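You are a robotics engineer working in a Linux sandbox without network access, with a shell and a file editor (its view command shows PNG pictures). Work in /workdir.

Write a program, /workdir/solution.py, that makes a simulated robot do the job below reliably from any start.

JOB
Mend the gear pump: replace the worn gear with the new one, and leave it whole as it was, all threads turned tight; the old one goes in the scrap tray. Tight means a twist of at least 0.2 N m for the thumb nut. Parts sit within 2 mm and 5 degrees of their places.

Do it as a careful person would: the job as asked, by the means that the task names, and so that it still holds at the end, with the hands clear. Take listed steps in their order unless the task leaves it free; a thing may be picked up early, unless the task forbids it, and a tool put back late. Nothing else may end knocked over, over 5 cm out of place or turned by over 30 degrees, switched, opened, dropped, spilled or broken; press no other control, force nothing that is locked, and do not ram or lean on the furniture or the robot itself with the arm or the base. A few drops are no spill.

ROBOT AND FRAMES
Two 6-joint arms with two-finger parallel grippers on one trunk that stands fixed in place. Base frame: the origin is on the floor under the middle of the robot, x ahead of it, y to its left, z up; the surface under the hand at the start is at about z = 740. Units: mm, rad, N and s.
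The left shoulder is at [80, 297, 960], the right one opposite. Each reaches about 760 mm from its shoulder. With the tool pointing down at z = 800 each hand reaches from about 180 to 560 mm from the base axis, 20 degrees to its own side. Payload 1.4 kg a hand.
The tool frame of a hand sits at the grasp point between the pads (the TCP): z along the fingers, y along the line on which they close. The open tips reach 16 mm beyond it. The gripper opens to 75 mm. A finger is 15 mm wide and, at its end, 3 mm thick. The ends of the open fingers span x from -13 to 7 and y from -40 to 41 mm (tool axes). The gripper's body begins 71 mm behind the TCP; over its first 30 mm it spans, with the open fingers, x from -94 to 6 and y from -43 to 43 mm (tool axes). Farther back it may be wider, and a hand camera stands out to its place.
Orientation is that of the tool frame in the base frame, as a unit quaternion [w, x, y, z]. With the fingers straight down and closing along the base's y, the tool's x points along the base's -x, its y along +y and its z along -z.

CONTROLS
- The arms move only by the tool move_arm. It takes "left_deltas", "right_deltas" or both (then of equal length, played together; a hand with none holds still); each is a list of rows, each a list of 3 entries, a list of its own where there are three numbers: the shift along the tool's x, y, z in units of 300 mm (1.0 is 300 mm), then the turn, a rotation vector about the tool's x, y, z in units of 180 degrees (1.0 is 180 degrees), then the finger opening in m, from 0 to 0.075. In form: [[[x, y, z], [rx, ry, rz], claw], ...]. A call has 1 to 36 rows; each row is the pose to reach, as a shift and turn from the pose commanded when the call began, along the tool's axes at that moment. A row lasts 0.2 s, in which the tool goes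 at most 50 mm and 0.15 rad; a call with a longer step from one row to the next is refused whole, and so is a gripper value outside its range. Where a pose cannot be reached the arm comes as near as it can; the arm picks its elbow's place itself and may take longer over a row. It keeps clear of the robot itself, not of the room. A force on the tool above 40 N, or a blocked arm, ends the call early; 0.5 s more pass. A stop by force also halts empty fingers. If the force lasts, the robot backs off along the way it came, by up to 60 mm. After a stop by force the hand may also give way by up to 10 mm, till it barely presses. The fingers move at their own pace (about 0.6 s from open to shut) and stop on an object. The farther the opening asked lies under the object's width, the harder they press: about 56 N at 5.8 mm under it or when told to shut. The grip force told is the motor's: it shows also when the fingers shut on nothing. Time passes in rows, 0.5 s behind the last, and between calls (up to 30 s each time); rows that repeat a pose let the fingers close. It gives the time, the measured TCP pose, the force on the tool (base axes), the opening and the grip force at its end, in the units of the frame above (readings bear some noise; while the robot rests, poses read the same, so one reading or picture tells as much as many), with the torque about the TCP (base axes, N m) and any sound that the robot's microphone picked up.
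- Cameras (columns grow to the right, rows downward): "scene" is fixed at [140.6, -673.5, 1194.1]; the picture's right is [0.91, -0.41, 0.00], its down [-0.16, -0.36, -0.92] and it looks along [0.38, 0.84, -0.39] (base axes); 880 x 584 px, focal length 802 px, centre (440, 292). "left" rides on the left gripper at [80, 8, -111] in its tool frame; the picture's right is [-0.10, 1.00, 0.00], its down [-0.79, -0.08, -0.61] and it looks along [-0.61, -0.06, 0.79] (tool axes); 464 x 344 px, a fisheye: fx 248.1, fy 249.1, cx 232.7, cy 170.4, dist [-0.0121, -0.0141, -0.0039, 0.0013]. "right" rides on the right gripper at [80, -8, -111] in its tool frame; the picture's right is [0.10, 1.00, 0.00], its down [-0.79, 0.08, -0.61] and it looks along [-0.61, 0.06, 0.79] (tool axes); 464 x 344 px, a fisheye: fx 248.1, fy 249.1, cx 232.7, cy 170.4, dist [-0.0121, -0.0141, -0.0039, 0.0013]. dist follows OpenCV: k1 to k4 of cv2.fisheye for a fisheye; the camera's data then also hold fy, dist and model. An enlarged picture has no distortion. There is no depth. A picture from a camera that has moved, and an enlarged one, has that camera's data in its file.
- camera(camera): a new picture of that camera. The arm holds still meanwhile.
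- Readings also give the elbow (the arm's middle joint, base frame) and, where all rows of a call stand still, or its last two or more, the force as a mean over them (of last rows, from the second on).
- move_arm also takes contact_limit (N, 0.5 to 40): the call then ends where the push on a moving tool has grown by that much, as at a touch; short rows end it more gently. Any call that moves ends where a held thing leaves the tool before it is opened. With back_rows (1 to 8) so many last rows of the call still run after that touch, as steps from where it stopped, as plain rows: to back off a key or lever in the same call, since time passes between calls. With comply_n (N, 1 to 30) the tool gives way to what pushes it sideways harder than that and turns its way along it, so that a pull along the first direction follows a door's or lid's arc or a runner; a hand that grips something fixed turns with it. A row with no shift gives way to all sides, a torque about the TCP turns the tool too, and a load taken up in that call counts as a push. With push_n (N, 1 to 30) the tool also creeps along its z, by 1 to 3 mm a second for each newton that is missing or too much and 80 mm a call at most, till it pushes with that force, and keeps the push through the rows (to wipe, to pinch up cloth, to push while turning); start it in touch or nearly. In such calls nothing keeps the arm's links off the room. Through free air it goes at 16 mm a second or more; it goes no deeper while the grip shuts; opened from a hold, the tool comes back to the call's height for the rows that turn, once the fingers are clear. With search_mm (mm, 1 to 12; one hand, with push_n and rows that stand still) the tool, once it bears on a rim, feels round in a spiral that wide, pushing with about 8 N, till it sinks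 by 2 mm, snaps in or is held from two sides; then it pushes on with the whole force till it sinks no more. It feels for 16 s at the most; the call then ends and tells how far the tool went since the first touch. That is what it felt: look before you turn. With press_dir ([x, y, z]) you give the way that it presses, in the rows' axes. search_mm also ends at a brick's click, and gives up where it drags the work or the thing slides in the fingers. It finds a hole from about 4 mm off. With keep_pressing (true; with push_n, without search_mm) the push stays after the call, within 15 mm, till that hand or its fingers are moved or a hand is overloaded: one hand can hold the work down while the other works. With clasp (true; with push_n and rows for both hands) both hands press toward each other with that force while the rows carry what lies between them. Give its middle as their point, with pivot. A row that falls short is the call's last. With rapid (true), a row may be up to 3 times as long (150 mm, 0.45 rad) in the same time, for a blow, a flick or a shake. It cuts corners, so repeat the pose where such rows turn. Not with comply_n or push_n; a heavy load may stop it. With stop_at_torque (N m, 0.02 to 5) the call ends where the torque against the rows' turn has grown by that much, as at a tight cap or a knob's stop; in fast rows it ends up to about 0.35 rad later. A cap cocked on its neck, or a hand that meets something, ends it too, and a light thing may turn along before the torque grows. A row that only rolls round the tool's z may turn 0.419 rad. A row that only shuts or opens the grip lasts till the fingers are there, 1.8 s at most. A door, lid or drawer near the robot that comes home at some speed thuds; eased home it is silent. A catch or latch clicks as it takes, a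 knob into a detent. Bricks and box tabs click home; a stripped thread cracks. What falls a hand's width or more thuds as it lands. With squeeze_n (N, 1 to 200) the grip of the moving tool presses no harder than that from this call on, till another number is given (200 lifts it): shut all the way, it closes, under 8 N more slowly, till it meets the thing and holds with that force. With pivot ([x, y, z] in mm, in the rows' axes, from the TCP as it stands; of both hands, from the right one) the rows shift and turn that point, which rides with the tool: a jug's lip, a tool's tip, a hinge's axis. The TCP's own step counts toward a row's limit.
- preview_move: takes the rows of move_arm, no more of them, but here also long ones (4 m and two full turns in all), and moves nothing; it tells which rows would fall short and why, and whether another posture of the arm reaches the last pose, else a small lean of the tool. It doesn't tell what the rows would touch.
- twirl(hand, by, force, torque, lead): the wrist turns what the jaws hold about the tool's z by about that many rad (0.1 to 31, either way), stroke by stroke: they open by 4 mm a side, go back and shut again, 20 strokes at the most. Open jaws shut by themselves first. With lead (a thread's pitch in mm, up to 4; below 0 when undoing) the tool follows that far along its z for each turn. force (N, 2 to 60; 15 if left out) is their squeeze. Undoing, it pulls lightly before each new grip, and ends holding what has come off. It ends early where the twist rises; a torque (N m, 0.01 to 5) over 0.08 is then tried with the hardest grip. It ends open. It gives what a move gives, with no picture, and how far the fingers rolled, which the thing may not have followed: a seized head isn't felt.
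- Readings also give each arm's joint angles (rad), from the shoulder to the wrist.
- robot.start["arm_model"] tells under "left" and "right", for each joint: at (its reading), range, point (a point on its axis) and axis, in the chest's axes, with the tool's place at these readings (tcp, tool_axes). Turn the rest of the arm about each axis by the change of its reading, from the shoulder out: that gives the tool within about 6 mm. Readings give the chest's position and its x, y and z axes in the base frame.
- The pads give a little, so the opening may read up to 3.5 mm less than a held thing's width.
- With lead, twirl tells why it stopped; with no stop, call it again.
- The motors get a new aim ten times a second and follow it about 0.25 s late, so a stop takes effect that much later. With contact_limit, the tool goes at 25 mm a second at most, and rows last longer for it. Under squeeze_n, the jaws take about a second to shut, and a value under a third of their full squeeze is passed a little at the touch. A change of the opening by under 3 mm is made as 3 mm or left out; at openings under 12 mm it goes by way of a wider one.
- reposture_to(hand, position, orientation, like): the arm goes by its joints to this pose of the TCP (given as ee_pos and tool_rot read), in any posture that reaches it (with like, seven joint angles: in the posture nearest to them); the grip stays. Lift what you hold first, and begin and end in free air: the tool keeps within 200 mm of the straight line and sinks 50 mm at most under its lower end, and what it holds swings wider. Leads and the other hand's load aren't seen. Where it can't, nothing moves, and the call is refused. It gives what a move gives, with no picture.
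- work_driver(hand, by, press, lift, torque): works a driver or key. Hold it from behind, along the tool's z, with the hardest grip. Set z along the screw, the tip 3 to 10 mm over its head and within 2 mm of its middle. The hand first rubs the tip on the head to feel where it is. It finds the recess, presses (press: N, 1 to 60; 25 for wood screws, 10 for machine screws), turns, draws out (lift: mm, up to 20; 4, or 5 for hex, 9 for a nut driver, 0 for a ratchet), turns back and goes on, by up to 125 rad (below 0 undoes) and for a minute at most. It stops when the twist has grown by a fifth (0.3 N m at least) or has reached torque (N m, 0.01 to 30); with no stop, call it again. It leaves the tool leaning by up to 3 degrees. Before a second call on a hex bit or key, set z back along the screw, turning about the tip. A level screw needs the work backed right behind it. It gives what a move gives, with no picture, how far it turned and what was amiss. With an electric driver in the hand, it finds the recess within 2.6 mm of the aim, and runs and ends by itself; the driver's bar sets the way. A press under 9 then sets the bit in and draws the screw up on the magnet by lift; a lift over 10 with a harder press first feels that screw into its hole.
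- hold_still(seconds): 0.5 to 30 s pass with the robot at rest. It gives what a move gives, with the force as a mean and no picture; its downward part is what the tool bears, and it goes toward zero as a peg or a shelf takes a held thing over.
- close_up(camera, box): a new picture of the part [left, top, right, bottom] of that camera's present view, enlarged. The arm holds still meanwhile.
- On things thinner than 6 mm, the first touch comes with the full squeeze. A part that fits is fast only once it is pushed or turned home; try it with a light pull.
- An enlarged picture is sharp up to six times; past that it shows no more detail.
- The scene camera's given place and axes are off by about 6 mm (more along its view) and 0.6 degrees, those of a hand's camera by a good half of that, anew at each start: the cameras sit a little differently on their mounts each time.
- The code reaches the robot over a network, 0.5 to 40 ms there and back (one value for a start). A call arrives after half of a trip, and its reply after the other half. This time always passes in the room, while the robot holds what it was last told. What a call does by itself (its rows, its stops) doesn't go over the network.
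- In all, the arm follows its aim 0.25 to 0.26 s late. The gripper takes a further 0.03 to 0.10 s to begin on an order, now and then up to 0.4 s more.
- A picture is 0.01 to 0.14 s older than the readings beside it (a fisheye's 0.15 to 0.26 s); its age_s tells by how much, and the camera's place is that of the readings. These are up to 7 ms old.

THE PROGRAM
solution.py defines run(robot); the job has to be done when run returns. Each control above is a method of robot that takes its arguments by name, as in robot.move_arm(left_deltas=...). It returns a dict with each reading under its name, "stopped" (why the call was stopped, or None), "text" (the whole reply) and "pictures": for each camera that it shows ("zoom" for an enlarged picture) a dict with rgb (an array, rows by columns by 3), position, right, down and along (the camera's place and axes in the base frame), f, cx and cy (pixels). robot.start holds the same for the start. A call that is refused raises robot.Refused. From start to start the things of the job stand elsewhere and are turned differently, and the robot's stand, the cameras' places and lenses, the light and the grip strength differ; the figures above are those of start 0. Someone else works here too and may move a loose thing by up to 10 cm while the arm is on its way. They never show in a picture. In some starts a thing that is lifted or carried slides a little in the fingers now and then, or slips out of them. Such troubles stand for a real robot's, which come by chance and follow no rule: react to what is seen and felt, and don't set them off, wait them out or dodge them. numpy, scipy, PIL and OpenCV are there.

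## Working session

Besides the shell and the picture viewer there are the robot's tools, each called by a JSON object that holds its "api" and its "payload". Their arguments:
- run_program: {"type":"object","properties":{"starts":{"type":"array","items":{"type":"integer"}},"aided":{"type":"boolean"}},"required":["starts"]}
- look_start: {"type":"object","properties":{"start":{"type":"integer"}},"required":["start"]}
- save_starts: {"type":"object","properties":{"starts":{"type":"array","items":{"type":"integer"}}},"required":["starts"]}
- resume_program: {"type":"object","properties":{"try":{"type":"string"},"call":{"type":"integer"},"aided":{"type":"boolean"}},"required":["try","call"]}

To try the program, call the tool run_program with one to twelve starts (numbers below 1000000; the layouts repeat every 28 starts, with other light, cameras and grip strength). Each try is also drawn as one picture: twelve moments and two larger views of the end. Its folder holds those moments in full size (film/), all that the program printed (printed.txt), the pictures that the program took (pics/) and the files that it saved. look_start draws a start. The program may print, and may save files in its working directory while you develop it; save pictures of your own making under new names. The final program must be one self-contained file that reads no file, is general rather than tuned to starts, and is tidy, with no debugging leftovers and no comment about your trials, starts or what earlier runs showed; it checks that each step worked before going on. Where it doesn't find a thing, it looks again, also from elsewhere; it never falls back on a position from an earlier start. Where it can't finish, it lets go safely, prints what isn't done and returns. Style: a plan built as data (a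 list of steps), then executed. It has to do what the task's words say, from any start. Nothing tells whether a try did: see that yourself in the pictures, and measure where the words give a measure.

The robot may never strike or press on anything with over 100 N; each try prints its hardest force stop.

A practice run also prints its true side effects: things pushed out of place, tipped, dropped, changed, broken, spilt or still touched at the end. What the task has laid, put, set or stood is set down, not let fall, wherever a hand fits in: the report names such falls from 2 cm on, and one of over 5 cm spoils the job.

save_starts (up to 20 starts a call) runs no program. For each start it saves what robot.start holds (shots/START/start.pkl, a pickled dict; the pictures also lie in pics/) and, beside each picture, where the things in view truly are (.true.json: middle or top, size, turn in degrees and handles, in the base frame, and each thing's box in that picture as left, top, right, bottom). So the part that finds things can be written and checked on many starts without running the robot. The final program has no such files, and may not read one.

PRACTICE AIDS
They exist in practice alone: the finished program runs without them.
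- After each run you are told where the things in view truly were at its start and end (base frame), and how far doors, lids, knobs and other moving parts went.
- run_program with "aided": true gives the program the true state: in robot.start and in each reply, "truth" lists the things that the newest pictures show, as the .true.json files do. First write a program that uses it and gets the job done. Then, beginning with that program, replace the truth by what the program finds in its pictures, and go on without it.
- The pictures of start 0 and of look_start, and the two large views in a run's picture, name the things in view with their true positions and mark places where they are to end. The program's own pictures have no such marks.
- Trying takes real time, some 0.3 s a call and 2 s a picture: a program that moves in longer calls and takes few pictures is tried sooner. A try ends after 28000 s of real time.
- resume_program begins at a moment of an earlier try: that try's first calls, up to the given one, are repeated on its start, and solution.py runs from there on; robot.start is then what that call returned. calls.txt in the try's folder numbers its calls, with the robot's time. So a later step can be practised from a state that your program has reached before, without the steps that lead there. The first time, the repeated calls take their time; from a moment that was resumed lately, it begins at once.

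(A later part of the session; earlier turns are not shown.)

```bash
cd /workdir/dev; sed -n 1,300p job.py
```

```text
# ---------------------------------------------------------------- seeing and carrying

Way = namedtuple("Way", "cost yaw pitch grip goal")
NO_WAY = Way(np.inf, 0, 0, None, None)
EASY_PITCH = np.radians(15)
VANTAGES = [(320, 120), (290, 320), (400, -30), (420, 200), (270, -100), (270, 450), (420, -200), (420, 380)]
LOOKOUTS = [((-50, 0, 150), 0, 15), ((-20, 70, 150), -1.3, 10), ((-20, -70, 150), 1.3, 10), ((60, 0, 180), 0, -5)]
SLOPE = 1.9
COARSE, FINE = (4, 2.5, 1.5, 1, 0.6, 0.35), (2, 1.2, 0.6, 0.35)


class Bench:
    """What is known of the things on the table, and the skills of finding, taking and placing them."""

    def __init__(self, robot):
        self.left, self.right = Arm(robot, "left"), Arm(robot, "right")
        self.pump, self.holder, self.tray = Thing("pump"), Thing("gear holder"), Thing("scrap tray")
        self.new_gear, self.worn_gear, self.sound_gear = Thing("new gear"), Thing("worn gear"), Thing("sound gear")
        self.plate, self.cover = Thing("wear plate", pose([0, 0, PLATE_SEAT])), Thing("cover", pose([0, 0, COVER_SEAT]))
        self.nuts = [Thing("thumb nut", pose([x, y, NUT_SEAT])) for x, y in STUDS]
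        self.things = [self.pump, self.holder, self.tray, self.new_gear, self.worn_gear, self.sound_gear,
                       self.plate, self.cover, *self.nuts]
        self.bare_votes, self.clutter = np.zeros((2, *CELLS.shape[:2]))
        self.zone = np.ones(CELLS.shape[:2], bool)
        self.update_pump()

    def update_pump(self):
        seated = [thing for thing in self.things if thing.seat is not None]
        self.pump.parts = [(HOUSING, pose())] + [(thing.shape, thing.seat) for thing in seated]
        if self.pump.frame is not None:
            for thing in seated:
                thing.frame, thing.lost = self.pump.frame @ thing.seat, False

    def standing(self, *but):
        """The things that rest at known places."""
        return [thing for thing in self.things if thing.frame is not None and not thing.lost
                and thing not in (self.left.held, self.right.held, *but)]

    def arm_for(self, point):
        return self.left if point[1] > -60 else self.right

    def blockers(self, arm, thing):
        """What may hide a thing from the arm's camera."""
        others = [other for other in self.standing(thing) if not (thing is self.pump and other.seat is not None)]
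        held = [(arm.held.shape, arm.tool @ arm.hold)] if arm.held else []
        return arm.fingers() + held + [(other.shape, other.frame) for other in others]

    def sight(self, arm, reach=10, view=None):
        """Corrects the arm from a close picture of its landmark; returns the picture if that worked."""
        mark = self.pump if arm is self.left else self.tray
        if view is None:
            arm.pause()
            view = arm.close_view(mark.cloud(mark.frame), reach)
        guesses = [mark.frame] + [arm.landmark @ upright((0, 0, 0), yaw) for yaw in (-0.08, 0.08) if reach > 20]
        fit = search([view], mark.parts, guesses, reach, (8, 8, 8, 4, 4, 4), self.blockers(arm, mark), 2,
                     widths=COARSE if reach > 10 else FINE)
        before = arm.tool; shot('sight', view, mark.parts, fit, self.blockers(arm, mark))  #DEV
        if fit.score < (0.4 if mark is self.pump else 0.5) or fit.count < 80:
            log(f'  sight FAILED {fit.score:.2f} {fit.count}')  #DEV
            return self.sight(arm, 25, view) if reach < 25 else None
        arm.anchor(fit)
        log(f'  sight {fit.score:.2f} {fit.count} corr', dd(difference(arm.tool, before)))  #DEV
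        mark.frame = arm.landmark
        self.update_pump()
        return view.seen_from(arm.tool @ arm.mount)

    def recognise(self, arm, thing, guesses, reach):
        """Takes a close picture around the guessed frames; if it shows the thing, notes where."""
        view = arm.close_view(np.vstack([thing.cloud(guess) for guess in guesses]), reach + 4)
        blockers, tilt = self.blockers(arm, thing), 1.5
        if arm.landmark is None:
            guesses, tilt = [raised(guess, rise) for guess in guesses for rise in (-16, 0, 16)], 4
        spread = (10, 10, 3, 8, 8, 10) if tilt_of(guesses[-1]) > 15 else (10, 10, 2 * tilt, tilt, tilt, 8)
        fit = search([view], thing.parts, guesses, reach, spread, blockers, max(1.5, reach / 14),
                     min(4 + len(guesses) // 8, 14), (2.5, 1.2, 0.6, 0.35) if thing.round else COARSE)
        whole = len(visible_edges(view, thing.parts, fit.frame, ())[0])
        least = 0.55 if thing.shape is NUT else 0.48 if thing.round or thing.lost else 0.4
        found = fit.score > least and fit.count > max(50, 0.55 * whole) and self.is_likely(arm, thing, fit.frame, [view], blockers)
        shot(thing.name, view, thing.parts, fit, blockers)  #DEV
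        log(f'  look {thing.name} {found} {fit.score:.2f} {fit.count}/{whole} at', fit.frame[:3, 3], f'tilt {tilt_of(fit.frame):.0f} yaw {np.degrees(yaw_of(fit.frame)):.0f}')  #DEV
        if found:
            thing.seen_at(fit.frame)
        return found

    def is_likely(self, arm, thing, frame, views, blockers):
        """Whether a loose part, fitted with this frame, has the right colour and stands where no other part does."""
        if not thing.kind.weight:
            return True
        centre = apply(frame, thing.shape.centre)
        taken = thing.round and any(np.linalg.norm(other.middle - centre) < 0.6 * other.shape.radius
                                    for other in self.standing(thing) if other.round)
        log(f'    colour {colour_share(views, arm.table_colour, thing, frame, blockers):.2f} taken {taken}')  #DEV
        return not taken and colour_share(views, arm.table_colour, thing, frame, blockers) > 0.5

    def may_be_unseen(self, arm, thing):
        """Whether a thing may still lie where it was, though the camera doesn't make it out there."""
        view, blockers = arm.close_view(thing.cloud(thing.frame), 10), self.blockers(arm, thing)
        hidden = len(visible_edges(view, thing.parts, thing.frame, blockers)[0]) < 25
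        return hidden or self.is_likely(arm, thing, thing.frame, [view], blockers)

    def look(self, arm, thing, reach=14):
        """Looks closely at a thing where it is thought to be."""
        if thing.seat is not None:
            return self.sight(arm) is not None
        if thing.astray:
            pump_seen = self.sight(arm) is not None
            return self.recognise(arm, thing, [thing.frame], 6) or (pump_seen and self.may_be_unseen(arm, thing))
        arm.pause()
        point = [*thing.middle[:2], TABLE]
        return ((not thing.lost and self.recognise(arm, thing, [thing.frame], reach))
                or self.recognise(arm, thing, list(thing.poses(point)), 25))

    def scan(self, arm, vantage, wanted):
        """Looks over the table from a high place, notes where it is bare, and looks for the lost things.

        Returns the places that looked likely.
        """
        self.travel(arm, arm.within_reach(tool_pose([*vantage, TABLE + 240], 0, np.radians(10))), 75)
        arm.pause()
        view = arm.wide_view()
        hand, hints = hand_clouds(arm.tool, arm.width), []
        hidden = hand + [thing.cloud(thing.frame) for thing in self.standing()]
        table = table_colour(view, hidden)
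        arm.table_colours.append(table)
        if arm.landmark is not None:
            tint = from_above(view, tints(view, table, hidden), 0)
            self.bare_votes += (tint[..., 3] > 0.9) * np.where(looks_bare(tint), 1, -0.7)
        for thing in wanted:
            if thing.lost:
                tint = tints(view, table, hand + [other.cloud(other.frame) for other in self.standing(self.tray)])
                for point in likely_places(view, tint, thing.kind, self.zone & (self.clutter < 45) & (self.room_to_roll() > -20)):
                    hints.append(point)
                    if self.recognise(arm, thing, list(thing.poses(point)), 20 + thing.shape.radius / 5):
                        break
        return hints

    def find(self, arm, thing):
        """Looks for a thing from one place after another: first near where it was last seen, at last with the other arm."""
        other, pump = self.left if arm is self.right else self.right, self.pump.frame[:3, 3]
        vantages = [(by, (x, y * by.sign)) for by in (arm, other) for x, y in VANTAGES]
        loose, fell, circled = thing.kind.weight > 0, thing.astray, []
        thing.lost, thing.astray = True, False
        if thing.frame is not None:
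            vantages[:0] = [(arm, thing.middle[:2] + off) for off in ((-70, 0), (-110, 110), (-110, -110), (30, 0))]
            if fell and np.linalg.norm((thing.middle - pump)[:2]) < 110:
                self.find_fallen(thing, pump)
        for by, vantage in vantages:
            if not thing.lost:
                break
            if loose:
                self.make_ready(by)
            hints = [point for point in self.scan(by, vantage, [thing])[:1] if all(np.linalg.norm(point - old) > 40 for old in circled)]
            if fell and not thing.lost and self.gaps_to_others(thing, thing.cloud(thing.frame)).min() < 12:
                self.find_fallen(thing, thing.middle)
            elif loose and thing.lost and hints and len(circled) < 4:
                circled += hints
                self.find_fallen(thing, hints[0])
        if loose and thing.lost:
            self.find_fallen(thing, pump)
        if thing.lost:
            raise Trouble(f"the {thing.name} was not found")
        self.clutter = np.minimum(self.clutter, SLOPE * np.maximum(self.room_beside([thing]) - 15, 0))

    def find_fallen(self, thing, about, again=True):
        """Looks from several sides for a thing that may lie on or against something else."""
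        about, views, clues = np.array([*about[:2], TABLE]), [], []
        arm = self.arm_for(about)
        self.make_ready(arm)
        box = box_points((-55, -80, 0), (55, 80, 70), (2, 2, 2)) * (1 if again else 0.4)
        for off, yaw, pitch in LOOKOUTS:
            self.travel(arm, arm.within_reach(tool_pose(about + off, yaw, np.radians(pitch))), 75)
            self.sight(arm)
            views.insert(0, arm.close_view(about + box + 20 * UP * (not again), 20 + thing.shape.radius))
            clues.insert(0, (self.colour_signs if thing.round else self.unexplained)(arm, views[0], thing))
        blockers = [(other.shape, other.frame) for other in self.standing(thing)]
        frames = (self.by_silhouette if thing.round else self.by_edges)(thing, about, views, clues)
        if thing.shape is GEAR and np.linalg.norm((about - self.pump.frame[:3, 3])[:2]) < 60:
            frames += [self.pump.frame @ upright([*bore, GEAR_SEAT + rise], yaw)
                       for bore in BORES for rise in (0, 10) for yaw in np.radians([0, 10, 20])]
        fits = [align(views, thing.parts, frame, frame, (8, 8, 8, 10, 10, 10), blockers, FINE if thing.round else COARSE) for frame in frames]
        fits = [fit for fit in fits if fit.count > 100 and self.may_rest(thing, fit.frame, np.zeros((1, 3)))[0]]
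        fit = max(fits, key=lambda fit: fit.score, default=Fit(pose()))
        log(f'  fallen {thing.name} {fit.score:.2f} {fit.count} at', apply(fit.frame, thing.shape.centre), f'tilt {tilt_of(fit.frame):.0f}'); [shot(f'fallen{k}', v, thing.parts, fit, blockers) for k, v in enumerate(views)]  #DEV
        if fit.score > 0.2 and self.is_likely(arm, thing, fit.frame, views, blockers):
            if fit.score > (0.3 if thing.round else 0.38):
                thing.seen_at(fit.frame)
                thing.astray = True
            if again and (fit.score < 0.45 or np.linalg.norm((thing.middle - about)[:2]) > 60):
                self.find_fallen(thing, apply(fit.frame, thing.shape.centre), False)

    def colour_signs(self, arm, view, thing):
        """For each pixel: 1 if it has the lost thing's colour, -1 if not, and 0 where that tells nothing."""
        alike = [other.cloud(other.frame) for other in self.standing(thing) if other.kind.tint is thing.kind.tint]
        alike += [apply(self.pump.frame, cap) for cap in PORT_CAPS if thing.kind.tint is BRASS]
        tint = tints(view, arm.table_colour, hand_clouds(arm.tool, arm.width) + alike)
        match = colour_match(tint * [0.6, 0.6, 1, 1, 1], thing.kind)
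        return np.float32(np.maximum(2 * match - 1, tint[..., 4] - 1) * tint[..., 3])

    def unexplained(self, arm, view, thing):
        """A view in which only those edges count that may be the lost thing's."""
        tint = tints(view, arm.table_colour, hand_clouds(arm.tool, arm.width))
        weights = np.ones(tint.shape[:2])
        if thing.kind.tint is not GREY:
            weights = ndimage.maximum_filter(np.maximum(colour_match(tint, thing.kind), 0.65 * tint[..., 4]), 9)
        pixels = np.stack(np.meshgrid(np.arange(tint.shape[1]), np.arange(tint.shape[0])), -1)
        weights *= self.is_clear_of_clutter(view.at_height(pixels, TABLE))
        points, tangents = visible_edges(view, [(other.shape, other.frame) for other in self.standing(thing)], pose(), ())
        for start, end in zip(*(np.int32(view.project(points + way * tangents)) for way in (-1.7, 1.7))):
            cv2.line(weights, start, end, 0.15, 3)
        return view.heeding(cv2.GaussianBlur(np.float32(weights * tint[..., 3]), (0, 0), 1.5))

    def is_clear_of_clutter(self, points):
        cells = (points - CELLS[0, 0])[..., :2] / CELL
        return ndimage.map_coordinates(self.clutter, cells.T, order=0, mode="nearest").T < 10

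    def gaps_to_others(self, thing, points):
        """How far the points lie from the other things."""
        gaps = np.full(len(points), np.inf)
        for other in self.standing(thing):
            if np.linalg.norm(other.middle - points.mean(0)) < other.shape.radius + 200:
                gaps = np.minimum(gaps, other.shape.distance(apply(inverse(other.frame), points)))
        return gaps

    def may_rest(self, thing, frame, shifts):
        """At which shifts of frame the thing is borne by the table or another thing, and not inside either."""
        rim = thing.cloud(frame) + shifts[:, None]
        core = (rim + apply(frame, thing.shape.centre) + shifts[:, None]) / 2
        inside = ~self.is_open_air(thing, core)
        gaps = self.gaps_to_others(thing, rim.reshape(-1, 3)).reshape(len(shifts), -1).min(1)
        lowest = rim[..., 2].min(1) - TABLE
        return (np.minimum(gaps, lowest) < 12) & (lowest > -8) & (inside.mean(1) < 0.3)

    def is_open_air(self, thing, points):
        return ~np.any([other.shape.contains(apply(inverse(other.frame), points)) for other in self.standing(thing)], 0)

    def by_silhouette(self, thing, about, views, signs):
        """Rough frames in which a round thing best covers its colour in all views."""
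        points = about + box_points((-110, -130, 6), (110, 130, 96), (56, 66, 23))
        points = points[self.is_open_air(thing, points) & self.is_clear_of_clutter(points)]
        placed = [item for point in blobs(views, signs, points, thing.shape.radius) for item in silhouette_fits(views, signs, thing, point)]
        frames = [frame for score, frame in sorted(placed, key=lambda item: -item[0]) if score > 50]
        tilts = [round(tilt_of(frame)) for frame in frames]
        return [frame for rank, frame in enumerate(frames) if rank < 20 or tilts[:rank].count(tilts[rank]) < 2]

    def by_edges(self, thing, about, views, heeded):
        """Rough frames of a flat thing: places found in the first view are followed along its rays in the others."""
        centre, placed = thing.shape.centre, []
        guesses = [pose(about + 45 * UP - axes @ centre, axes) for axes in thing.tumbles()]
        starts = [item for guess in guesses for item in best_shifts(heeded[0], thing.parts, guess, 120, (), 5, 80)]
        for _, frame in sorted(starts, key=lambda item: -item[0])[:400]:
            shifts = np.outer(np.arange(-48, 49, 3), unit(apply(frame, centre) - views[0].eye))
            scores = sum(shift_scores(view, thing.parts, frame, shifts, (), 5, 80) for view in heeded)
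            scores *= self.may_rest(thing, frame, shifts)
            placed.append((scores.max(), shifted(frame, shifts[scores.argmax()])))
        frames = [frame for _, frame in sorted(placed, key=lambda item: -item[0])[:16]]
        return frames + [frame @ TURNED_OVER for frame in frames if thing is self.cover]

    def check_grip(self, arm, view=None):
        """Measures how the held thing sits in the fingers."""
        thing = arm.held
        if view is None:
            arm.pause()
            view = arm.close_view(thing.cloud(arm.tool @ arm.hold), 10)
        view, blockers = view.seen_from(arm.mount), fingers(arm.width)
        point = arm.hold[:3, :3].T @ (arm.lever - arm.hold[:3, 3])
        for tips, slides in (((0,), (0, 4)), (range(-30, 31, 6), (0, 5, 10))):
            guesses = [nudged(arm.hold, np.r_[0, 0, slide, 0, np.radians(tip), 0], point) for tip in tips for slide in slides]
            if thing.kind.shape is GEAR:
                guesses = [guess @ upright((0, 0, 0), yaw) for guess in guesses for yaw in np.radians([-10, 0, 10])]
            fit = search([view], thing.parts, guesses, 4 + len(tips) // 2, (3, 1.5, 3, 2, 5, 4), blockers, 1, 3 + len(tips) // 2, FINE)
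            shot('held', view, thing.parts, fit, blockers)  #DEV
            log(f'  held {thing.name} {fit.score:.2f} {fit.count} moved', dd(difference(fit.frame, arm.hold)), f'tilt {tilt_of(arm.tool @ fit.frame):.1f} w {arm.width:.1f}')  #DEV
            if fit.score > 0.5:
                change = difference(fit.frame, arm.hold)
                slight = np.linalg.norm(change[:3]) + 30 * np.linalg.norm(change[3:]) < 2.5
                arm.hold = displaced(arm.hold, change / 2) if slight and arm.hold_seen else fit.frame
                arm.hold_seen = True
                return

    def clearance(self, tool, opening, arm=None):
        """The least gap from the hand, with what the arm holds, to the table and the things on it."""
        own = hand_points(opening)
        points, margins = apply(tool, own), 0.07 * (16 - own[:, 2])
        if arm and arm.held:
            cloud = arm.held.cloud(tool @ arm.hold)
            points, margins = np.vstack([points, cloud]), np.r_[margins, np.zeros(len(cloud))]
        heights = ndimage.map_coordinates(self.clutter, ((points - CELLS[0, 0])[:, :2] / CELL).T, order=1, mode="nearest")
        gaps = points[:, 2] - TABLE - heights
        for thing in self.standing():
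            if np.linalg.norm(thing.frame[:3, 3] - tool[:3, 3]) < thing.shape.radius + 200:
                gaps = np.minimum(gaps, thing.shape.distance(apply(inverse(thing.frame), points)))
        return (gaps - margins).min()

    def room_beside(self, things):
        """How far each cell of the table lies from these things."""
        room = np.full(CELLS.shape[:2], np.inf)
        for thing in things:
            local = apply(inverse(upright(thing.middle, yaw_of(thing.face_up))), CELLS)[..., :2]
```

```bash
cd /workdir/dev; sed -n 300,582p job.py
```

```text
            local = apply(inverse(upright(thing.middle, yaw_of(thing.face_up))), CELLS)[..., :2]
            half = thing.shape.radius * 0.8 if thing.round else thing.shape.box[1, :2] + 20 * (thing is self.pump)
            room = np.minimum(room, np.linalg.norm(np.maximum(np.abs(local) - half, 0), axis=-1))
        return room

    def room_to_roll(self):
        """How far each cell lies from the table's front edge."""
        rows = np.mean(self.bare_votes > 0, 1)
        return CELLS[..., 0] - CELLS[np.argmax(rows > rows.max() / 2), 0, 0]

    def note_clutter(self):
        """Takes all else that stands beside and behind the pump for a steep hill, to be kept clear of."""
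        other = (self.bare_votes < 0) & (self.room_beside(self.standing()) > 20) & (CELLS[..., 0] > self.pump.frame[0, 3])
        other = cv2.morphologyEx(other.astype(np.uint8), cv2.MORPH_CLOSE, np.ones((7, 7), np.uint8))
        self.clutter = np.minimum(SLOPE * CELL * np.maximum(ndimage.distance_transform_edt(other) - 2, 0), 200)

    def park(self, arm):
        if not arm.parked:
            self.travel(arm, tool_pose([270, 380 * arm.sign, TABLE + 240], 0, EASY_PITCH), 75)
            arm.parked = True

    def travel(self, arm, target, opening=None):
        """Goes to target over what lies on the way; a held thing is carried no higher than it has to be."""
        other = self.right if arm is self.left else self.left
        if target[1, 3] * arm.sign < 370:
            self.park(other)
        arm.parked, start = False, arm.aim
        width, gap = opening or arm.width, 14 if arm.held else 24
        way = [start, *arm.way(start, target, 20)]
        heights = np.array([frame[2, 3] for frame in way])
        levels = np.full(len(way), heights.min()) if arm.held else heights.copy()
        for index, frame in enumerate(way):
            while levels[index] < TABLE + 240:
                lack = gap - self.clearance(raised(frame, levels[index] - heights[index]), width, arm)
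                if lack <= 0:
                    break
                levels[index] += max(lack, 3)
        apart = np.abs(np.subtract.outer(range(len(way)), range(len(way))))
        levels[[0, -1]] = np.maximum(levels, heights)[[0, -1]]
        levels = (levels - (24 if arm.held else 6) * np.maximum(apart - 1, 0)).max(1)
        way = [arm.within_reach(raised(frame, rise), 2) for frame, rise in zip(way, levels - heights)]
        if levels[0] > heights[0] + 1:
            arm.move(way[0], pace=12)
        arm.move(*way[1:], target, opening=opening, pace=32)

    def strain(self, arm, thing, tool, hover):
        """How awkward it is to have the hand at a thing in this pose; infinite if it can't be had."""
        slack = min(arm.slack(tool), arm.slack(raised(tool, hover))) - 2 * thing.kind.weight
        gap = self.clearance(tool, thing.opening()) if slack > 1 else -1
        if gap < 0 or self.clearance(raised(tool, 10), thing.opening()) < 0:
            return np.inf
        pitch = -np.arcsin(np.clip(tool[2, 0], -1, 1))
        sideways = arm.heading(tool) - arm.bearing(tool[:3, 3])
        return 12 / slack + 2 / (gap + 1) + 0.2 * sideways ** 2 + 3 * (pitch - np.radians(10)) ** 2

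    def grasps(self, arm, thing, pitches=range(-35, 50, 5)):
        """The ways in which the arm can take a thing by the best grip that there is room for, the easiest first."""
        for thing.grip in thing.grips():
            found = {}
            for pitch in np.radians(pitches):
                for yaw in np.radians(range(0, 360, 15)):
                    tool = thing.grasp(yaw, pitch)
                    key = (round(arm.heading(tool), 3), pitch)
                    if key not in found:
                        failures = sum(np.linalg.norm(difference(tool, old)[3:]) < 0.3 for old in thing.failed_grasps)
                        found[key] = Way(self.strain(arm, thing, tool, 35) + 2 * failures, *key, thing.grip, None)
            if any(way.cost < np.inf for way in found.values()):
                return sorted(way for way in found.values() if way.cost < np.inf)
        return []

    def best_goal(self, arm, thing, hold, place, frame):
        """The easiest pose of the tool that has the thing, held so, at its place."""
        best, back = (np.inf, None), inverse(hold)
        if tilt_of(frame) > 150:
            frame = frame @ back @ pose(axes=turn([0, 0.6, 0])) @ hold
        for spin in np.radians(range(0, 360, 15 if place.period < np.pi else 360)):
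            goal = place.frame_for(thing, upright((0, 0, 0), spin) @ frame) @ back
            best = min(best, (self.strain(arm, thing, goal, place.hover), goal), key=lambda item: item[0])
        return best

    def best_way(self, arm, thing, place, grasps):
        best, tried = NO_WAY, set()
        was_lost, thing.lost = thing.lost, True
        for way in grasps:
            key = way.pitch if thing.round and tilt_of(thing.frame) < 15 else way
            if way.cost < best.cost and key not in tried:
                tried.add(key)
                thing.grip = way.grip
                hold = inverse(thing.grasp(way.yaw, way.pitch)) @ thing.frame
                cost, goal = self.best_goal(arm, thing, hold, place, thing.frame)
                if way.cost + cost < best.cost:
                    best = way._replace(cost=way.cost + cost, goal=goal)
        thing.lost = was_lost
        return best

    def free_spots(self, thing, arms, count=4):
        """Bare places with room for a thing, in easy reach of the arms and near the pump."""
        room = ndimage.distance_transform_edt(np.pad((self.bare_votes > 0) & self.zone, 1))[1:-1, 1:-1] * CELL
        room = np.minimum(room, self.room_beside(self.standing(thing)))
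        need = thing.shape.radius + (30 if thing.shape is GEAR else 18)
        near = self.pump.frame[:3, 3] + [-70, 150 if arms == {self.left} else -150, 0]
        cost = np.linalg.norm(CELLS - near, axis=-1) + 12 * np.maximum(need - room, 0)
        for arm in arms:
            cost += 3 * np.maximum(np.abs(np.linalg.norm((CELLS - arm.base)[..., :2], axis=-1) - 360) - 60, 0)
        if thing.round:
            cost += 1.5 * np.maximum(130 - self.room_to_roll(), 0)
        cost[room < need - 16] = np.inf
        spots = []
        while len(spots) < count and cost.min() < np.inf:
            spots.append(CELLS.reshape(-1, 3)[cost.argmin()])
            cost[np.linalg.norm(CELLS - spots[-1], axis=-1) < 50] = np.inf
        return spots

    def take(self, arm, thing, way):
        """Closes the hand on a thing after a look from just above it, and takes over its weight."""
        thing.grip = way.grip
        opening = thing.opening()
        roomy = self.clearance(thing.grasp(way.yaw, way.pitch, 20), 75) > 4
        self.travel(arm, thing.grasp(way.yaw, way.pitch, 40), 75 if roomy else opening)
        thing.failed_grasps.append(thing.grasp(way.yaw, way.pitch))
        for rise in (20, 0):
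            before = thing.frame
            if not self.look(arm, thing, 26 if rise else 10):
                thing.lost = thing.seat is None
                raise Trouble(f"the {thing.name} was not seen where it had been")
            moved = np.linalg.norm(thing.middle - apply(before, thing.shape.centre))
            if moved > (35 if rise else 12) or thing.frame[:3, 2] @ before[:3, 2] < 0.9:
                raise Trouble(f"the {thing.name} has moved")
            if not rise:
                arm.settle(thing.grasp(way.yaw, way.pitch, 18), opening=opening, within=2.5, height=4)
            arm.settle(thing.grasp(way.yaw, way.pitch, rise), pace=8, within=1.2 if not rise else 3, height=1 if not rise else 4)
        if arm.tool[2, 3] > arm.aim[2, 3] + 8:
            arm.relax()
            thing.astray = thing.seat is None
            raise Trouble(f"the hand can't get down to the {thing.name}")
        self.close_on(arm, thing)
        self.lift(arm)
        thing.failed_grasps.clear()

    def close_on(self, arm, thing):
        height, width = thing.grip.height, thing.grip.width
        arm.grip(0)
        log(f'  closed on {thing.name} w {arm.width:.1f} F', arm.force, arm.torque)  #DEV
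        if not width - 4 < arm.width < width + 3:
            arm.grip(thing.opening())
            thing.astray = thing.seat is None
            raise Trouble(f"the fingers missed the {thing.name}")
        hold = inverse(arm.tool) @ thing.frame
        arm.lever = apply(hold, [0, 0, height]) * [1, 0, 1]
        arm.hold = shifted(hold, arm.lever - apply(hold, [0, 0, height]))
        arm.held, arm.held_width, arm.hold_seen = thing, arm.width, False

    def lift(self, arm):
        """Raises the held thing clear of its seat or of the table."""
        thing, start = arm.held, arm.tool
        arm.t0 = _R[0].t  #DEV
        arm.goal = arm.read
        arm.exert(*np.outer([0.5, 1], thing.kind.weight * UP))
        for rise in (16, 24, 32):
            arm.move(raised(start, rise), pace=4)
            log('  lifted', dd(difference(arm.tool, start)), arm.force)  #DEV
            if arm.tool[2, 3] > start[2, 3] + 5:
                break
        else:
            self.let_go(arm)
            raise Trouble(f"the {thing.name} did not come up")
        arm.settle(raised(start, 12 + (thing.kind.entry + 4 if thing.seat is not None or thing.astray else 8)), pace=4, within=3, height=4)
        thing.seat, thing.astray = None, False
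        self.update_pump()

    def let_go(self, arm):
        thing = arm.held
        arm.relax()
        thing.frame, arm.held = arm.tool @ arm.hold, None
        arm.grip(arm.width + thing.grip.play)
        self.update_pump()

    def goal_at(self, arm, place, rough):
        return place.frame_for(arm.held, rough @ arm.hold) @ inverse(arm.hold)

    def set_down(self, arm, spot, rough):
        """Lowers the held thing till the top bears it, and lets go."""
        thing = arm.held
        self.travel(arm, raised(self.goal_at(arm, spot, rough), 22))
        self.check_grip(arm)
        goal = self.goal_at(arm, spot, rough)
        arm.settle(raised(goal, 7), within=2.5, pace=8)
        arm.move(goal, pace=3)
        arm.exert(*np.outer(np.linspace(thing.kind.weight, -1.2, 4)[1:], UP))
        log('  down', dd(difference(arm.tool, goal)), arm.force)  #DEV
        if arm.tool[2, 3] > goal[2, 3] + 12:
            self.bare_votes[np.linalg.norm((CELLS - spot.point)[..., :2], axis=-1) < thing.shape.radius] = -1
            arm.exert(thing.kind.weight * UP)
            raise Trouble(f"something lies where the {thing.name} was to go")
        self.let_go(arm)
        thing.frame = spot.frame_for(thing, thing.frame)
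        if spot.tilt in thing.kind.topples:
            thing.lost = True
            arm.move(arm.within_reach(arm.aim @ pose([0, 0, -70])), pace=8)

    def put_aside(self, arm):
        thing, frame = arm.held, arm.tool @ arm.hold
        for tilt in sorted(thing.kind.rests + thing.kind.topples, key=lambda tilt: abs(tilt - tilt_of(frame))):
            for spot in (Spot(point, tilt) for point in self.free_spots(thing, {arm}, 8)):
                cost, goal = self.best_goal(arm, thing, arm.hold, spot, frame)
                if cost < 9:
                    return self.set_down(arm, spot, goal)
        raise Trouble(f"there is no free place for the {thing.name}")

    def make_ready(self, arm):
        """Before the right arm works it takes its bearings from the tray, which may have been moved."""
        if arm is self.right and (arm.parked or arm.landmark is None):
            arm.forget()
            self.find(arm, self.tray)
            arm.set_landmark(self.tray.frame)
            views = [self.sight(arm, 14)]
            for off, yaw in (((-90, 50, 170), -0.5), ((-70, -40, 150), 0.5)):
                self.travel(arm, arm.within_reach(tool_pose(self.tray.frame[:3, 3] + off, yaw, EASY_PITCH)), 75)
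                views.append(self.sight(arm, 14))
            if views.count(None) > 1:
                arm.forget()
                raise Trouble("the scrap tray was not seen well")

    def pass_on(self, thing, arm):
        """Moves a thing to a free place within the arm's reach, as near upright as one grasp allows; tells if it could."""
        tilt, options = tilt_of(thing.frame), []
        rests = [rest for rest in thing.kind.rests + thing.kind.topples if rest < tilt + 10]
        for carrier in (self.left, self.right) if thing.seat is None else (self.left,):
            grasps = self.grasps(carrier, thing)
            for rest in rests if grasps else []:
                users = {carrier, arm} if rest < 150 else {self.left, self.right}
                for spot in (Spot(point, rest) for point in self.free_spots(thing, users)):
                    way = self.best_way(carrier, thing, spot, grasps)
                    options.append((way.cost + spot.tilt / 8 + 3 * (carrier is not arm), carrier, spot, way))
        cost, carrier, spot, way = min(options, key=lambda option: option[0], default=(np.inf, 0, 0, 0))
        if cost == np.inf:
            return False
        log(f'  relay {thing.name} by {carrier.side} to', spot.point, spot.tilt, f'cost {way.cost:.2f}', np.degrees([way.yaw, way.pitch]), tuple(way.grip)[1:], 'goal pitch', -np.degrees(np.arcsin(way.goal[2, 0])).round())  #DEV
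        self.make_ready(carrier)
        self.take(carrier, thing, way)
        self.set_down(carrier, spot, way.goal)
        self.travel(carrier, carrier.within_reach(tool_pose(spot.point + 110 * UP, carrier.bearing(spot.point), EASY_PITCH)), 75)
        if not self.look(carrier, thing):
            self.find(carrier, thing)
        return True

    def drag_clear(self, arm, thing):
        """Draws a thing that the fingers can't get round away from what it lies against, with their shut tips on its top."""
        cloud, column = thing.cloud(thing.frame), thing.middle + np.outer(np.arange(60), UP)
        top = max(column[thing.shape.contains(apply(inverse(thing.frame), column))], key=UP.dot, default=thing.middle + 6 * UP)
        pulls = sorted(np.c_[arc(0, 0, 35), np.zeros(36)],
                       key=lambda pull: -sum(self.gaps_to_others(thing, cloud + share * pull + 4 * UP).clip(None, 12).mean() for share in (0.2, 0.5, 1)))
        thing.lost = True
        tools = [tool_pose(top, yaw, pitch, 16) for yaw in np.radians(range(0, 360, 15)) for pitch in np.radians(range(-20, 45, 10))]
        room, tool = max(((min(min(arm.slack(shifted(tool, shift)) - 5, self.clearance(shifted(tool, shift), 0))
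                               for shift in (0 * UP, pulls[0], 30 * UP)), tool) for tool in tools), key=lambda item: item[0])
        log('  drag', top, pulls[0], room, np.degrees(arm.heading(tool)), tool[2, :3])  #DEV
        thing.lost = False
        if room > 0:
            self.travel(arm, raised(tool, 30), 0)
            self.sight(arm)
            arm.settle(raised(tool, 15), within=2, height=3)
            arm.settle(raised(tool, 4), pace=4)
            arm.move(tool, pace=3)
            arm.exert(*np.outer([-2, -4, -6], UP))
            arm.move(shifted(tool, pulls[0] - 6 * UP), pace=3)
            log('  dragged', dd(difference(arm.tool, tool)), arm.force)  #DEV
            arm.relax()
            thing.frame = shifted(thing.frame, pulls[0])
            thing.failed_grasps.clear()

    def bring_near(self, arm, thing, place, pitches=range(-35, 50, 5)):
        """Sets a thing upright and passes it on by way of the table, till the arm can take it to place."""
        for count in range(7):
            way = self.best_way(arm, thing, place, self.grasps(arm, thing, pitches)) if tilt_of(thing.frame) < 15 else NO_WAY
            log(f'  direct {thing.name} cost {way.cost:.2f}', np.degrees([way.yaw, way.pitch]))  #DEV
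            if way.cost < 3 + 2 * count or not self.pass_on(thing, arm):
                break
        else:
            way = NO_WAY
        if way is NO_WAY:
            raise Trouble(f"neither arm can bring the {thing.name} to its place")
        return way
```

```bash
cd /workdir/dev; cat steps.py main.py
```

```text
# ---------------------------------------------------------------- the job

THREAD, HEAD, TIGHT = 6.0, 19.5, 0.45
WORK_ZONE = np.array([-560, 480])  # the work keeps within these distances from the pump, to its right and left


class Job(Bench):
    """The steps of the repair. Each can be begun anew from whatever state a trouble has left."""

    def ready_hands(self):
        for arm in (self.right, self.left):
            self.park(arm)
            for yaw in (0.5, -0.5, 0):
                arm.pause()
                if arm.calibrate():
                    break
                arm.move(tool_pose(arm.aim[:3, 3], yaw, EASY_PITCH))

    def over_pump(self, off, yaw, reach=10):
        arm = self.left
        self.travel(arm, arm.within_reach(tool_pose(self.pump.frame[:3, 3] + off, yaw, EASY_PITCH)), 75)
        return self.sight(arm, reach)

    def find_pump(self):
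        arm = self.left
        arm.forget()
        self.pump.lost = True
        for vantage in VANTAGES:
            self.scan(arm, vantage, [self.holder, self.pump])
            if not self.pump.lost:
                break
        else:
            raise Trouble("the pump was not found")
        self.holder.lost = True
        arm.set_landmark(self.pump.frame)
        right, arm.border = self.pump.frame[1, 3] + WORK_ZONE
        self.zone = (CELLS[..., 1] > right) & (CELLS[..., 1] < arm.border - 20)
        self.sight(arm, 30)
        views = [self.over_pump(off, yaw, 14) for off, yaw in
                 (((-50, 0, 170), 0), ((-40, 70, 140), -1.1), ((-40, -70, 140), 0.9), ((-30, 0, 130), 0))]
        if views.count(None) > 1:
            raise Trouble("the pump was not seen well")

    def survey(self):
        wanted = [self.tray, self.holder, self.new_gear]
        x, y = self.pump.frame[:2, 3]
        for count, vantage in enumerate([(x - 170, y + 200), (x - 170, y), (x - 170, y - 200), (x - 70, y - 260)] + VANTAGES):
            self.scan(self.left, vantage, wanted)
            if count >= 3 and not any(thing.lost for thing in wanted):
                break
        for thing in (self.tray, self.new_gear):
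            if thing.lost:
                self.find(self.right, thing)
        self.note_clutter()
        Image.fromarray(np.uint8(np.dstack([self.clutter, (self.bare_votes > 0) * 120, self.clutter * 0]))[::-1, ::-1]).save('map.png')  #DEV

    def lay_out_new_gear(self):
        self.bring_near(self.left, self.new_gear, Seat(self.pump, pose([0, 0, 75]), 0), range(0, 30, 5))

    def sweep(self, stud):
        """The pitch, and the least and greatest yaw, with which the left hand can turn the nut on a stud."""
        arm, head, best = self.left, apply(self.pump.frame, [*stud, NUT_SEAT + HEAD]), (0, None)
        yaws = arm.bearing(head) + np.radians(np.arange(-130, 131, 5))
        for pitch in np.radians([15, 20, 25, 30]):
            fits = [min(arm.slack(tool_pose(head + rise * UP, yaw, pitch, 9.5)) for rise in (-5, 30)) > 7 for yaw in yaws]
            runs, count = ndimage.label(fits)
            for run in range(1, count + 1):
                if np.sum(runs == run) > best[0] + 6:
                    best = np.sum(runs == run), (pitch, *yaws[runs == run][[0, -1]])
        if best[1] is None:
            raise Trouble("a thumb nut is out of reach")
        return best[1]

    def stroke(self, nut, pitch, start, end, **options):
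        """Turns the held nut from one yaw to another, following the thread; returns why it stopped early, if it did."""
        arm, rise = self.left, (end - start) / (2 * np.pi)
        stopped = arm.move(nut.grasp(end, pitch, rise), depth=9.5, **options)
        nut.seat = raised(nut.seat, (arm.heading(arm.tool) - start) / (2 * np.pi))
        self.update_pump()
        return stopped

    def grip_nut(self, nut, yaw, pitch):
        arm, nut.grip = self.left, NUT_GRIPS[0]
        self.travel(arm, nut.grasp(yaw, pitch, 32), 75)
        if self.sight(arm) is None:
            raise Trouble("the pump was not seen well")
        arm.settle(nut.grasp(yaw, pitch, 20), opening=48, within=3, height=4)
        arm.settle(nut.grasp(yaw, pitch, 8), pace=8, within=2.5, height=3)
        arm.settle(nut.grasp(yaw, pitch), opening=36, pace=4, height=1.2)
        self.close_on(arm, nut)

    def regrip(self, nut, yaw, pitch):
        arm = self.left
        arm.held, arm.effort = None, np.zeros(3)
        arm.grip(36)
        arm.settle(nut.grasp(yaw, pitch), depth=9.5, within=3.5, height=2.5)
        self.close_on(arm, nut)

    def unscrew(self, index):
        arm, nut = self.left, self.nuts[index]
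        if nut.seat is not None:
            pitch, low, high = self.sweep(STUDS[index])
            log('sweep', np.degrees([pitch, low, high]))  #DEV
            self.grip_nut(nut, low, pitch)
            for _ in range(int(2.2 * THREAD * 2 * np.pi / (high - low))):
                start = arm.tool
                arm.effort = 3.5 * UP * (nut.seat[2, 3] > NUT_SEAT + THREAD / 2)
                self.stroke(nut, pitch, low, high)
                log(f'  stroke z {nut.seat[2, 3]:.1f} rose {arm.tool[2, 3] - start[2, 3]:.1f}', dd(difference(arm.tool, arm.aim)), arm.force, arm.torque)  #DEV
                if arm.tool[2, 3] - start[2, 3] > 5:
                    break
                nut.seat[2, 3] = min(nut.seat[2, 3], NUT_SEAT + THREAD)
                self.regrip(nut, low, pitch)
            else:
                raise Trouble("a thumb nut does not come off")
            arm.effort = nut.kind.weight * UP
            arm.settle(nut.grasp(high, pitch, 18), pace=4, within=3, height=4)
            nut.seat = None
            self.update_pump()
            self.put_aside(arm)

    def lift_off(self, name, side):
        """Moves a part from the pump to where the arm on that side can fetch it."""
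        thing = getattr(self, name)
        if thing.seat is not None and not self.pass_on(thing, getattr(self, side)):
            raise Trouble(f"the {thing.name} can't be moved aside")

    def gear_in(self, view, bore):
        """The fit of the gear in a bore, in the pump's frame, and how brown the gear's face is."""
        blockers = self.left.fingers() + [(HOUSING, self.pump.frame)]
        guesses = [self.pump.frame @ upright([*bore, GEAR_SEAT], yaw) for yaw in np.radians(range(0, 30, 5))]
        fit = search([view], self.worn_gear.parts, guesses, 1, (0.6, 0.6, 0.6, 1, 1, 6), blockers, 1, 6, (1, 0.6, 0.35))
        face = apply(self.pump.frame, np.c_[arc(*bore, 12), np.full(36, PLATE_SEAT)])
        red, _, blue = np.log(np.median(sample(view.rgb, view.project(face)[None])[0], 0) + 8.0)
        shot(f'bore{bore[1]}', view, self.worn_gear.parts, fit, blockers)  #DEV
        log(f'  bore {bore} {fit.score:.2f} {fit.count} phase {np.degrees(yaw_of(inverse(self.pump.frame) @ fit.frame)):.1f} brown {red - blue:.2f}')  #DEV
        return upright([*bore, GEAR_SEAT], yaw_of(inverse(self.pump.frame) @ fit.frame)), fit.score, red - blue

    def views_of_gears(self):
        for off, yaw in (((-20, 0, 120), 0), ((10, 0, 110), 0.3), ((0, 30, 120), -1.0), ((0, -30, 120), 1.0)):
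            view = self.over_pump(off, yaw)
            if view is not None:
                yield view

    def tell_gears_apart(self):
        for view in self.views_of_gears():
            sound, worn = sorted((self.gear_in(view, bore) for bore in BORES), key=lambda gear: gear[2])
            if worn[2] - sound[2] > 0.15 and min(worn[1], sound[1]) > 0.4:
                self.worn_gear.seat, self.sound_gear.seat = worn[0], sound[0]
                return self.update_pump()
        raise Trouble("the worn gear can't be told from the sound one")

    def in_tray(self):
        gear = self.worn_gear
        local = apply(inverse(self.tray.frame) @ gear.frame, GEAR.centre)
        return not gear.lost and np.all(np.abs(local) < [60, 45, 34])

    def scrap_worn_gear(self):
        arm, gear = self.right, self.worn_gear
        self.make_ready(arm)
        if not self.in_tray():
            way = self.bring_near(arm, gear, Spot(self.tray.frame[:3, 3] + 4 * UP))
            self.make_ready(arm)
            self.take(arm, gear, way)
            self.travel(arm, raised(way.goal, 40))
            if self.sight(arm, 25) is None:
                raise Trouble("the scrap tray has moved")
            self.set_down(arm, Spot(self.tray.frame[:3, 3] + 4 * UP), way.goal)
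            self.travel(arm, arm.within_reach(raised(arm.aim, 70)), 75)
            gear.lost = not self.look(arm, gear)
        if not self.in_tray():
            raise Trouble("the worn gear is not seen in the scrap tray")

    def height_over(self, seat):
        arm = self.left
        return (arm.tool @ arm.hold)[2, 3] - seat.point[2]

    def line_up(self, seat, rough):
        """Brings the held thing just over its seat by sight; returns the tool's pose for the thing seated."""
        arm, entry = self.left, self.left.held.kind.entry
        for count in range(5):
            self.sight(arm)
            self.check_grip(arm)
            goal = self.goal_at(arm, seat, rough)
            miss = difference(seat.frame_for(arm.held, arm.tool @ arm.hold), arm.tool @ arm.hold)
            log('  line up', dd(miss))  #DEV
            off = np.linalg.norm(miss[:2]) + 25 * abs(miss[5])
            if count == 4 or (off < 0.7 + 0.2 * count and np.linalg.norm(miss[3:5]) < 0.03 and -miss[2] < entry + 6):
                return goal
            if off > 3:
                arm.settle(raised(goal, max(-miss[2], entry + 4)), pace=6)
            arm.settle(raised(goal, entry + 3.5), pace=6, within=0.6, height=1.2)

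    def slide_in(self, seat, goal, end):
        """Lowers the held thing in short steps, against its drift, and stirs it where it catches; tells if it got down."""
        arm, kind = self.left, self.left.held.kind
        stalls, push = 0, 0.0
        while stalls < 9 and self.height_over(seat) > end + 1.5:
            height = self.height_over(seat)
            entered = height < kind.entry - 2.5
            if entered:
                goal = shifted(goal, (arm.tool[:3, 3] - goal[:3, 3]) * [0.5, 0.5, 0])
            arm.goal = arm.read_for(raised(goal, max(end, height - (4 if entered else 2))))
            stir = arc(0, 0, 0.25 * stalls)[::4] * (-1) ** stalls if stalls > 2 else []
            arm.exert(*[[x, y, kind.weight - push] for x, y in [*stir, (0, 0), (0, 0)]])
            miss = difference(arm.goal, arm.read)
            arm.trim += miss * [0.5, 0.5, 0, 0.5, 0.5, 0.5] * (not entered)
            sank = height - self.height_over(seat)
            log(f'  slide stalls {stalls} push {push:.1f} height {self.height_over(seat):.1f}', dd(-miss), arm.force)  #DEV
            stalls += sank < 0.7
            push = min(push + 0.5, 1.5 + entered) if sank < 0.7 else max(push - 0.3 * (sank > 3), 0)
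        return self.height_over(seat) <= end + 3

    def insert(self, seat, rough, end):
        """Lets the held thing slide into its seat, down to the height end over it."""
        arm, thing = self.left, self.left.held
        self.travel(arm, raised(self.goal_at(arm, seat, rough), seat.hover))
        for _ in range(6):
            goal = self.line_up(seat, rough)
            trim = arm.trim.copy()
            if self.slide_in(seat, goal, end):
                return
            arm.trim, arm.effort = trim, thing.kind.weight * UP
            arm.settle(raised(goal, thing.kind.entry + 6), pace=4, within=2, height=3)
        raise Trouble(f"the {thing.name} does not go into its place")

    def lies_in(self, thing, local):
        """Looks whether a part lies in the pump as it should; if not, it counts as lost."""
        thing.seat, thing.astray = local, False
        self.update_pump()
        for off, yaw in (((-50, 0, 110), 0), ((-40, 50, 110), -0.9), ((-40, -50, 110), 0.9)):
            view = self.over_pump(off, yaw)
            if view is not None:
                guesses = [self.pump.frame @ raised(local, rise) for rise in (0, 4, 9, 15, 22)]
                blockers = self.blockers(self.left, thing)
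                fit = search([view], thing.parts, guesses, 2, (0.7, 0.7, 3, 2, 2, 4), blockers, 1, 8, FINE)
                shot('seated', view, thing.parts, fit, blockers)  #DEV
                fit.frame = inverse(self.pump.frame) @ fit.frame
                log(f'  seated {thing.name} {fit.score:.2f} {fit.count}', dd(difference(fit.frame, local)))  #DEV
                if (fit.score > 0.42 and abs(fit.frame[2, 3] - local[2, 3]) < 2 and tilt_of(fit.frame) < 3
                        and self.is_likely(self.left, thing, thing.frame, [view], blockers)):
                    return True
        thing.seat, thing.lost, thing.astray = None, True, True
        self.update_pump()
        return False

    def fit_part(self, thing, local, period):
        arm, seat = self.left, Seat(self.pump, local, period)
        way = self.bring_near(arm, thing, seat, range(0, 35, 5))
        self.take(arm, thing, way)
        self.insert(seat, way.goal, 0)
        arm.exert(-2 * UP)
        log(f'  home {self.height_over(seat):.1f}')  #DEV
        self.let_go(arm)
        if not self.lies_in(thing, local):
            raise Trouble(f"the {thing.name} does not lie as it should")

    def fit_new_gear(self):
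        for view in self.views_of_gears():
            seat, score, _ = self.gear_in(view, self.sound_gear.seat[:2, 3])
            if score > 0.4:
                self.sound_gear.seat = seat
                break
        sound = self.sound_gear.seat
        self.fit_part(self.new_gear, upright([0, -sound[1, 3], GEAR_SEAT], np.pi / 12 - yaw_of(sound)), np.pi / 6)

    def put_back(self, name, height):
        self.fit_part(getattr(self, name), pose([0, 0, height]), 2 * np.pi)

    def has_caught(self):
        """Tries the held nut with a light pull."""
        arm = self.left
        before = arm.tool[2, 3]
        arm.exert(3.5 * UP, 3.5 * UP)
        rise = arm.tool[2, 3] - before
        log(f'  pull rose {rise:.1f}')  #DEV
        if rise > 3.5:
            arm.exert(*np.outer([2, 1, 0, -1, -2, -2.5], UP))
        else:
            arm.exert(np.zeros(3))
        return rise <= 3.5

    def start_nut(self, index):
        """Sets a nut on its stud and turns it till its thread has caught."""
        arm, nut = self.left, self.nuts[index]
        pitch, low, high = self.sweep(STUDS[index])
        seat = Seat(self.pump, pose([*STUDS[index], NUT_SEAT]), 0)
        self.take(arm, nut, self.bring_near(arm, nut, seat, [np.degrees(pitch)]))
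        self.insert(seat, tool_pose(seat.point + HEAD * UP, high, pitch, 9.5), THREAD)
        for _ in range(4):
            nut.seat, arm.effort = raised(seat.local, THREAD), -2.5 * UP
            self.update_pump()
            self.stroke(nut, pitch, high, low, stop_at_torque=0.25)
            if self.has_caught():
                return self.regrip(nut, high, pitch)
            if self.height_over(seat) > THREAD + 3:
                break
            self.regrip(nut, high, pitch)
        nut.seat = None
        self.update_pump()
        raise Trouble("the thread of a thumb nut does not catch")

    def screw_on(self, index):
        """Runs a nut down its stud till it meets the cover."""
        arm, nut = self.left, self.nuts[index]
        pitch, low, high = self.sweep(STUDS[index])
        if nut.seat is None:
            self.start_nut(index)
        else:
            self.grip_nut(nut, high, pitch)
        stops = 0
        while nut.seat[2, 3] > NUT_SEAT - 3:
            arm.effort = -2 * UP
            stops = stops + 1 if self.stroke(nut, pitch, high, low, stop_at_torque=0.25) else 0
            log(f'  stroke z {nut.seat[2, 3]:.1f} tool {arm.tool[2, 3]:.1f}', dd(difference(arm.tool, arm.aim)), arm.force, arm.torque, stops)  #DEV
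            if stops and nut.seat[2, 3] < NUT_SEAT + 0.4 * stops + 0.1:
                self.let_go(arm)
                nut.seat[2, 3] = NUT_SEAT
                return self.update_pump()
            if stops == 3:
                break
            self.regrip(nut, high, pitch)
        self.let_go(arm)
        nut.seat[2, 3] = NUT_SEAT + THREAD / 3
        self.unscrew(index)
        raise Trouble("a thumb nut does not run down as it should")

    def tighten(self, index):
        """Turns a nut on in small steps, till the twist is well over what is asked for, friction of the joints included."""
        arm, nut = self.left, self.nuts[index]
        pitch, low, high = self.sweep(STUDS[index])
        first = min(high, (low + high) / 2 + 0.7)
        self.grip_nut(nut, first, pitch)
        for _ in range(4):
            yaw, twists = first, [0, 0]
            while yaw > max(low + 0.1, first - 2):
                yaw -= np.clip(TIGHT - twists[-1], 0.15, 0.4) / 2.5
                arm.move(nut.grasp(yaw, pitch), depth=9.5)
                lag = arm.heading(arm.tool) - yaw
                twists.append((arm.torque[2] + 10 * lag) / 2)
                log(f'  twist {np.degrees(first - yaw):.0f} {twists[-1]:.2f} lag {np.degrees(lag):.1f}', arm.torque, arm.force, arm.width)  #DEV
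                if min(twists[-2:]) > TIGHT:
                    return self.let_go(arm)
            self.regrip(nut, first, pitch)
        raise Trouble("a thumb nut does not get tight")

    def clear_hands(self):
        for arm in (self.left, self.right):
            self.park(arm)

    def empty_hands(self):
        for arm in (self.left, self.right):
            if arm.held and arm.held.seat is not None:
                self.let_go(arm)
            elif arm.held:
                self.put_aside(arm)

    def recover(self):
        """Brings things back in order after a trouble: the hands empty, and each loose part known and on the table."""
        self.empty_hands()
        for thing in (self.new_gear, self.worn_gear, self.plate, self.cover, *self.nuts):
            if thing.astray and thing.seat is not None:
                self.lies_in(thing, thing.seat)
            if thing.frame is not None and (thing.lost or thing.astray):
                self.find(self.arm_for(thing.middle), thing)
                scrapped = thing is self.worn_gear and self.in_tray()
                if thing.astray and not scrapped and (len(thing.failed_grasps) > 2 or not self.pass_on(thing, self.left)):
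                    self.drag_clear(self.arm_for(thing.middle), thing)
                    raise Trouble(f"the {thing.name} lay where it could not be gripped")
                thing.astray = False


CROSSWISE = (0, 2, 1, 3)
PLAN = [
    ("get the hands ready", Job.ready_hands),
    ("find the pump", Job.find_pump),
    ("find the new gear, the tray and free places", Job.survey),
    ("stand the new gear up within reach", Job.lay_out_new_gear),
    *[(f"take off thumb nut {index + 1}", Job.unscrew, index) for index in range(4)],
    ("take off the cover", Job.lift_off, "cover", "left"),
    ("take off the wear plate", Job.lift_off, "plate", "left"),
    ("tell the worn gear from the sound one", Job.tell_gears_apart),
    ("take out the worn gear", Job.lift_off, "worn_gear", "right"),
    ("put the worn gear in the scrap tray", Job.scrap_worn_gear),
    ("fit the new gear", Job.fit_new_gear),
    ("put the wear plate back", Job.put_back, "plate", PLATE_SEAT),
    ("put the cover back", Job.put_back, "cover", COVER_SEAT),
    *[(f"screw on thumb nut {index + 1}", Job.screw_on, index) for index in CROSSWISE],
    *[(f"tighten thumb nut {index + 1}", Job.tighten, index) for index in CROSSWISE],
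    ("take the hands clear", Job.clear_hands),
]

TRIES = 8


def carry_out(job, robot, label, action, *args):
    """Tries a step of the plan till it has worked; tells if it did."""
    for _ in range(TRIES):
        try:
            job.recover()
            action(job, *args)
            return True
        except (Trouble, robot.Refused, ValueError, cv2.error) as trouble:
            log('TROUBLE', trouble); isinstance(trouble, Trouble) or log(__import__('traceback').format_exc())  #DEV
            print(f"While trying to {label}: {trouble}.")
    return False


def leave_off(job, robot):
    for action in (job.empty_hands, job.empty_hands, job.clear_hands):
        try:
            action()
        except (Trouble, robot.Refused) as trouble:
            print(f"While leaving off: {trouble}.")


def run(robot):
    robot = Counting(robot)  #DEV
    job = Job(robot)
    for index, step in enumerate(PLAN):
        mark(job, index); log('STEP', index, step[0], 'call', _R[0].n, 't', _R[0].t)  #DEV
        if not carry_out(job, robot, *step):
            leave_off(job, robot)
            print("Not done:", "; ".join(step[0] for step in PLAN[index:]))
            return
    print("The pump is mended, and the worn gear is in the scrap tray.")
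```

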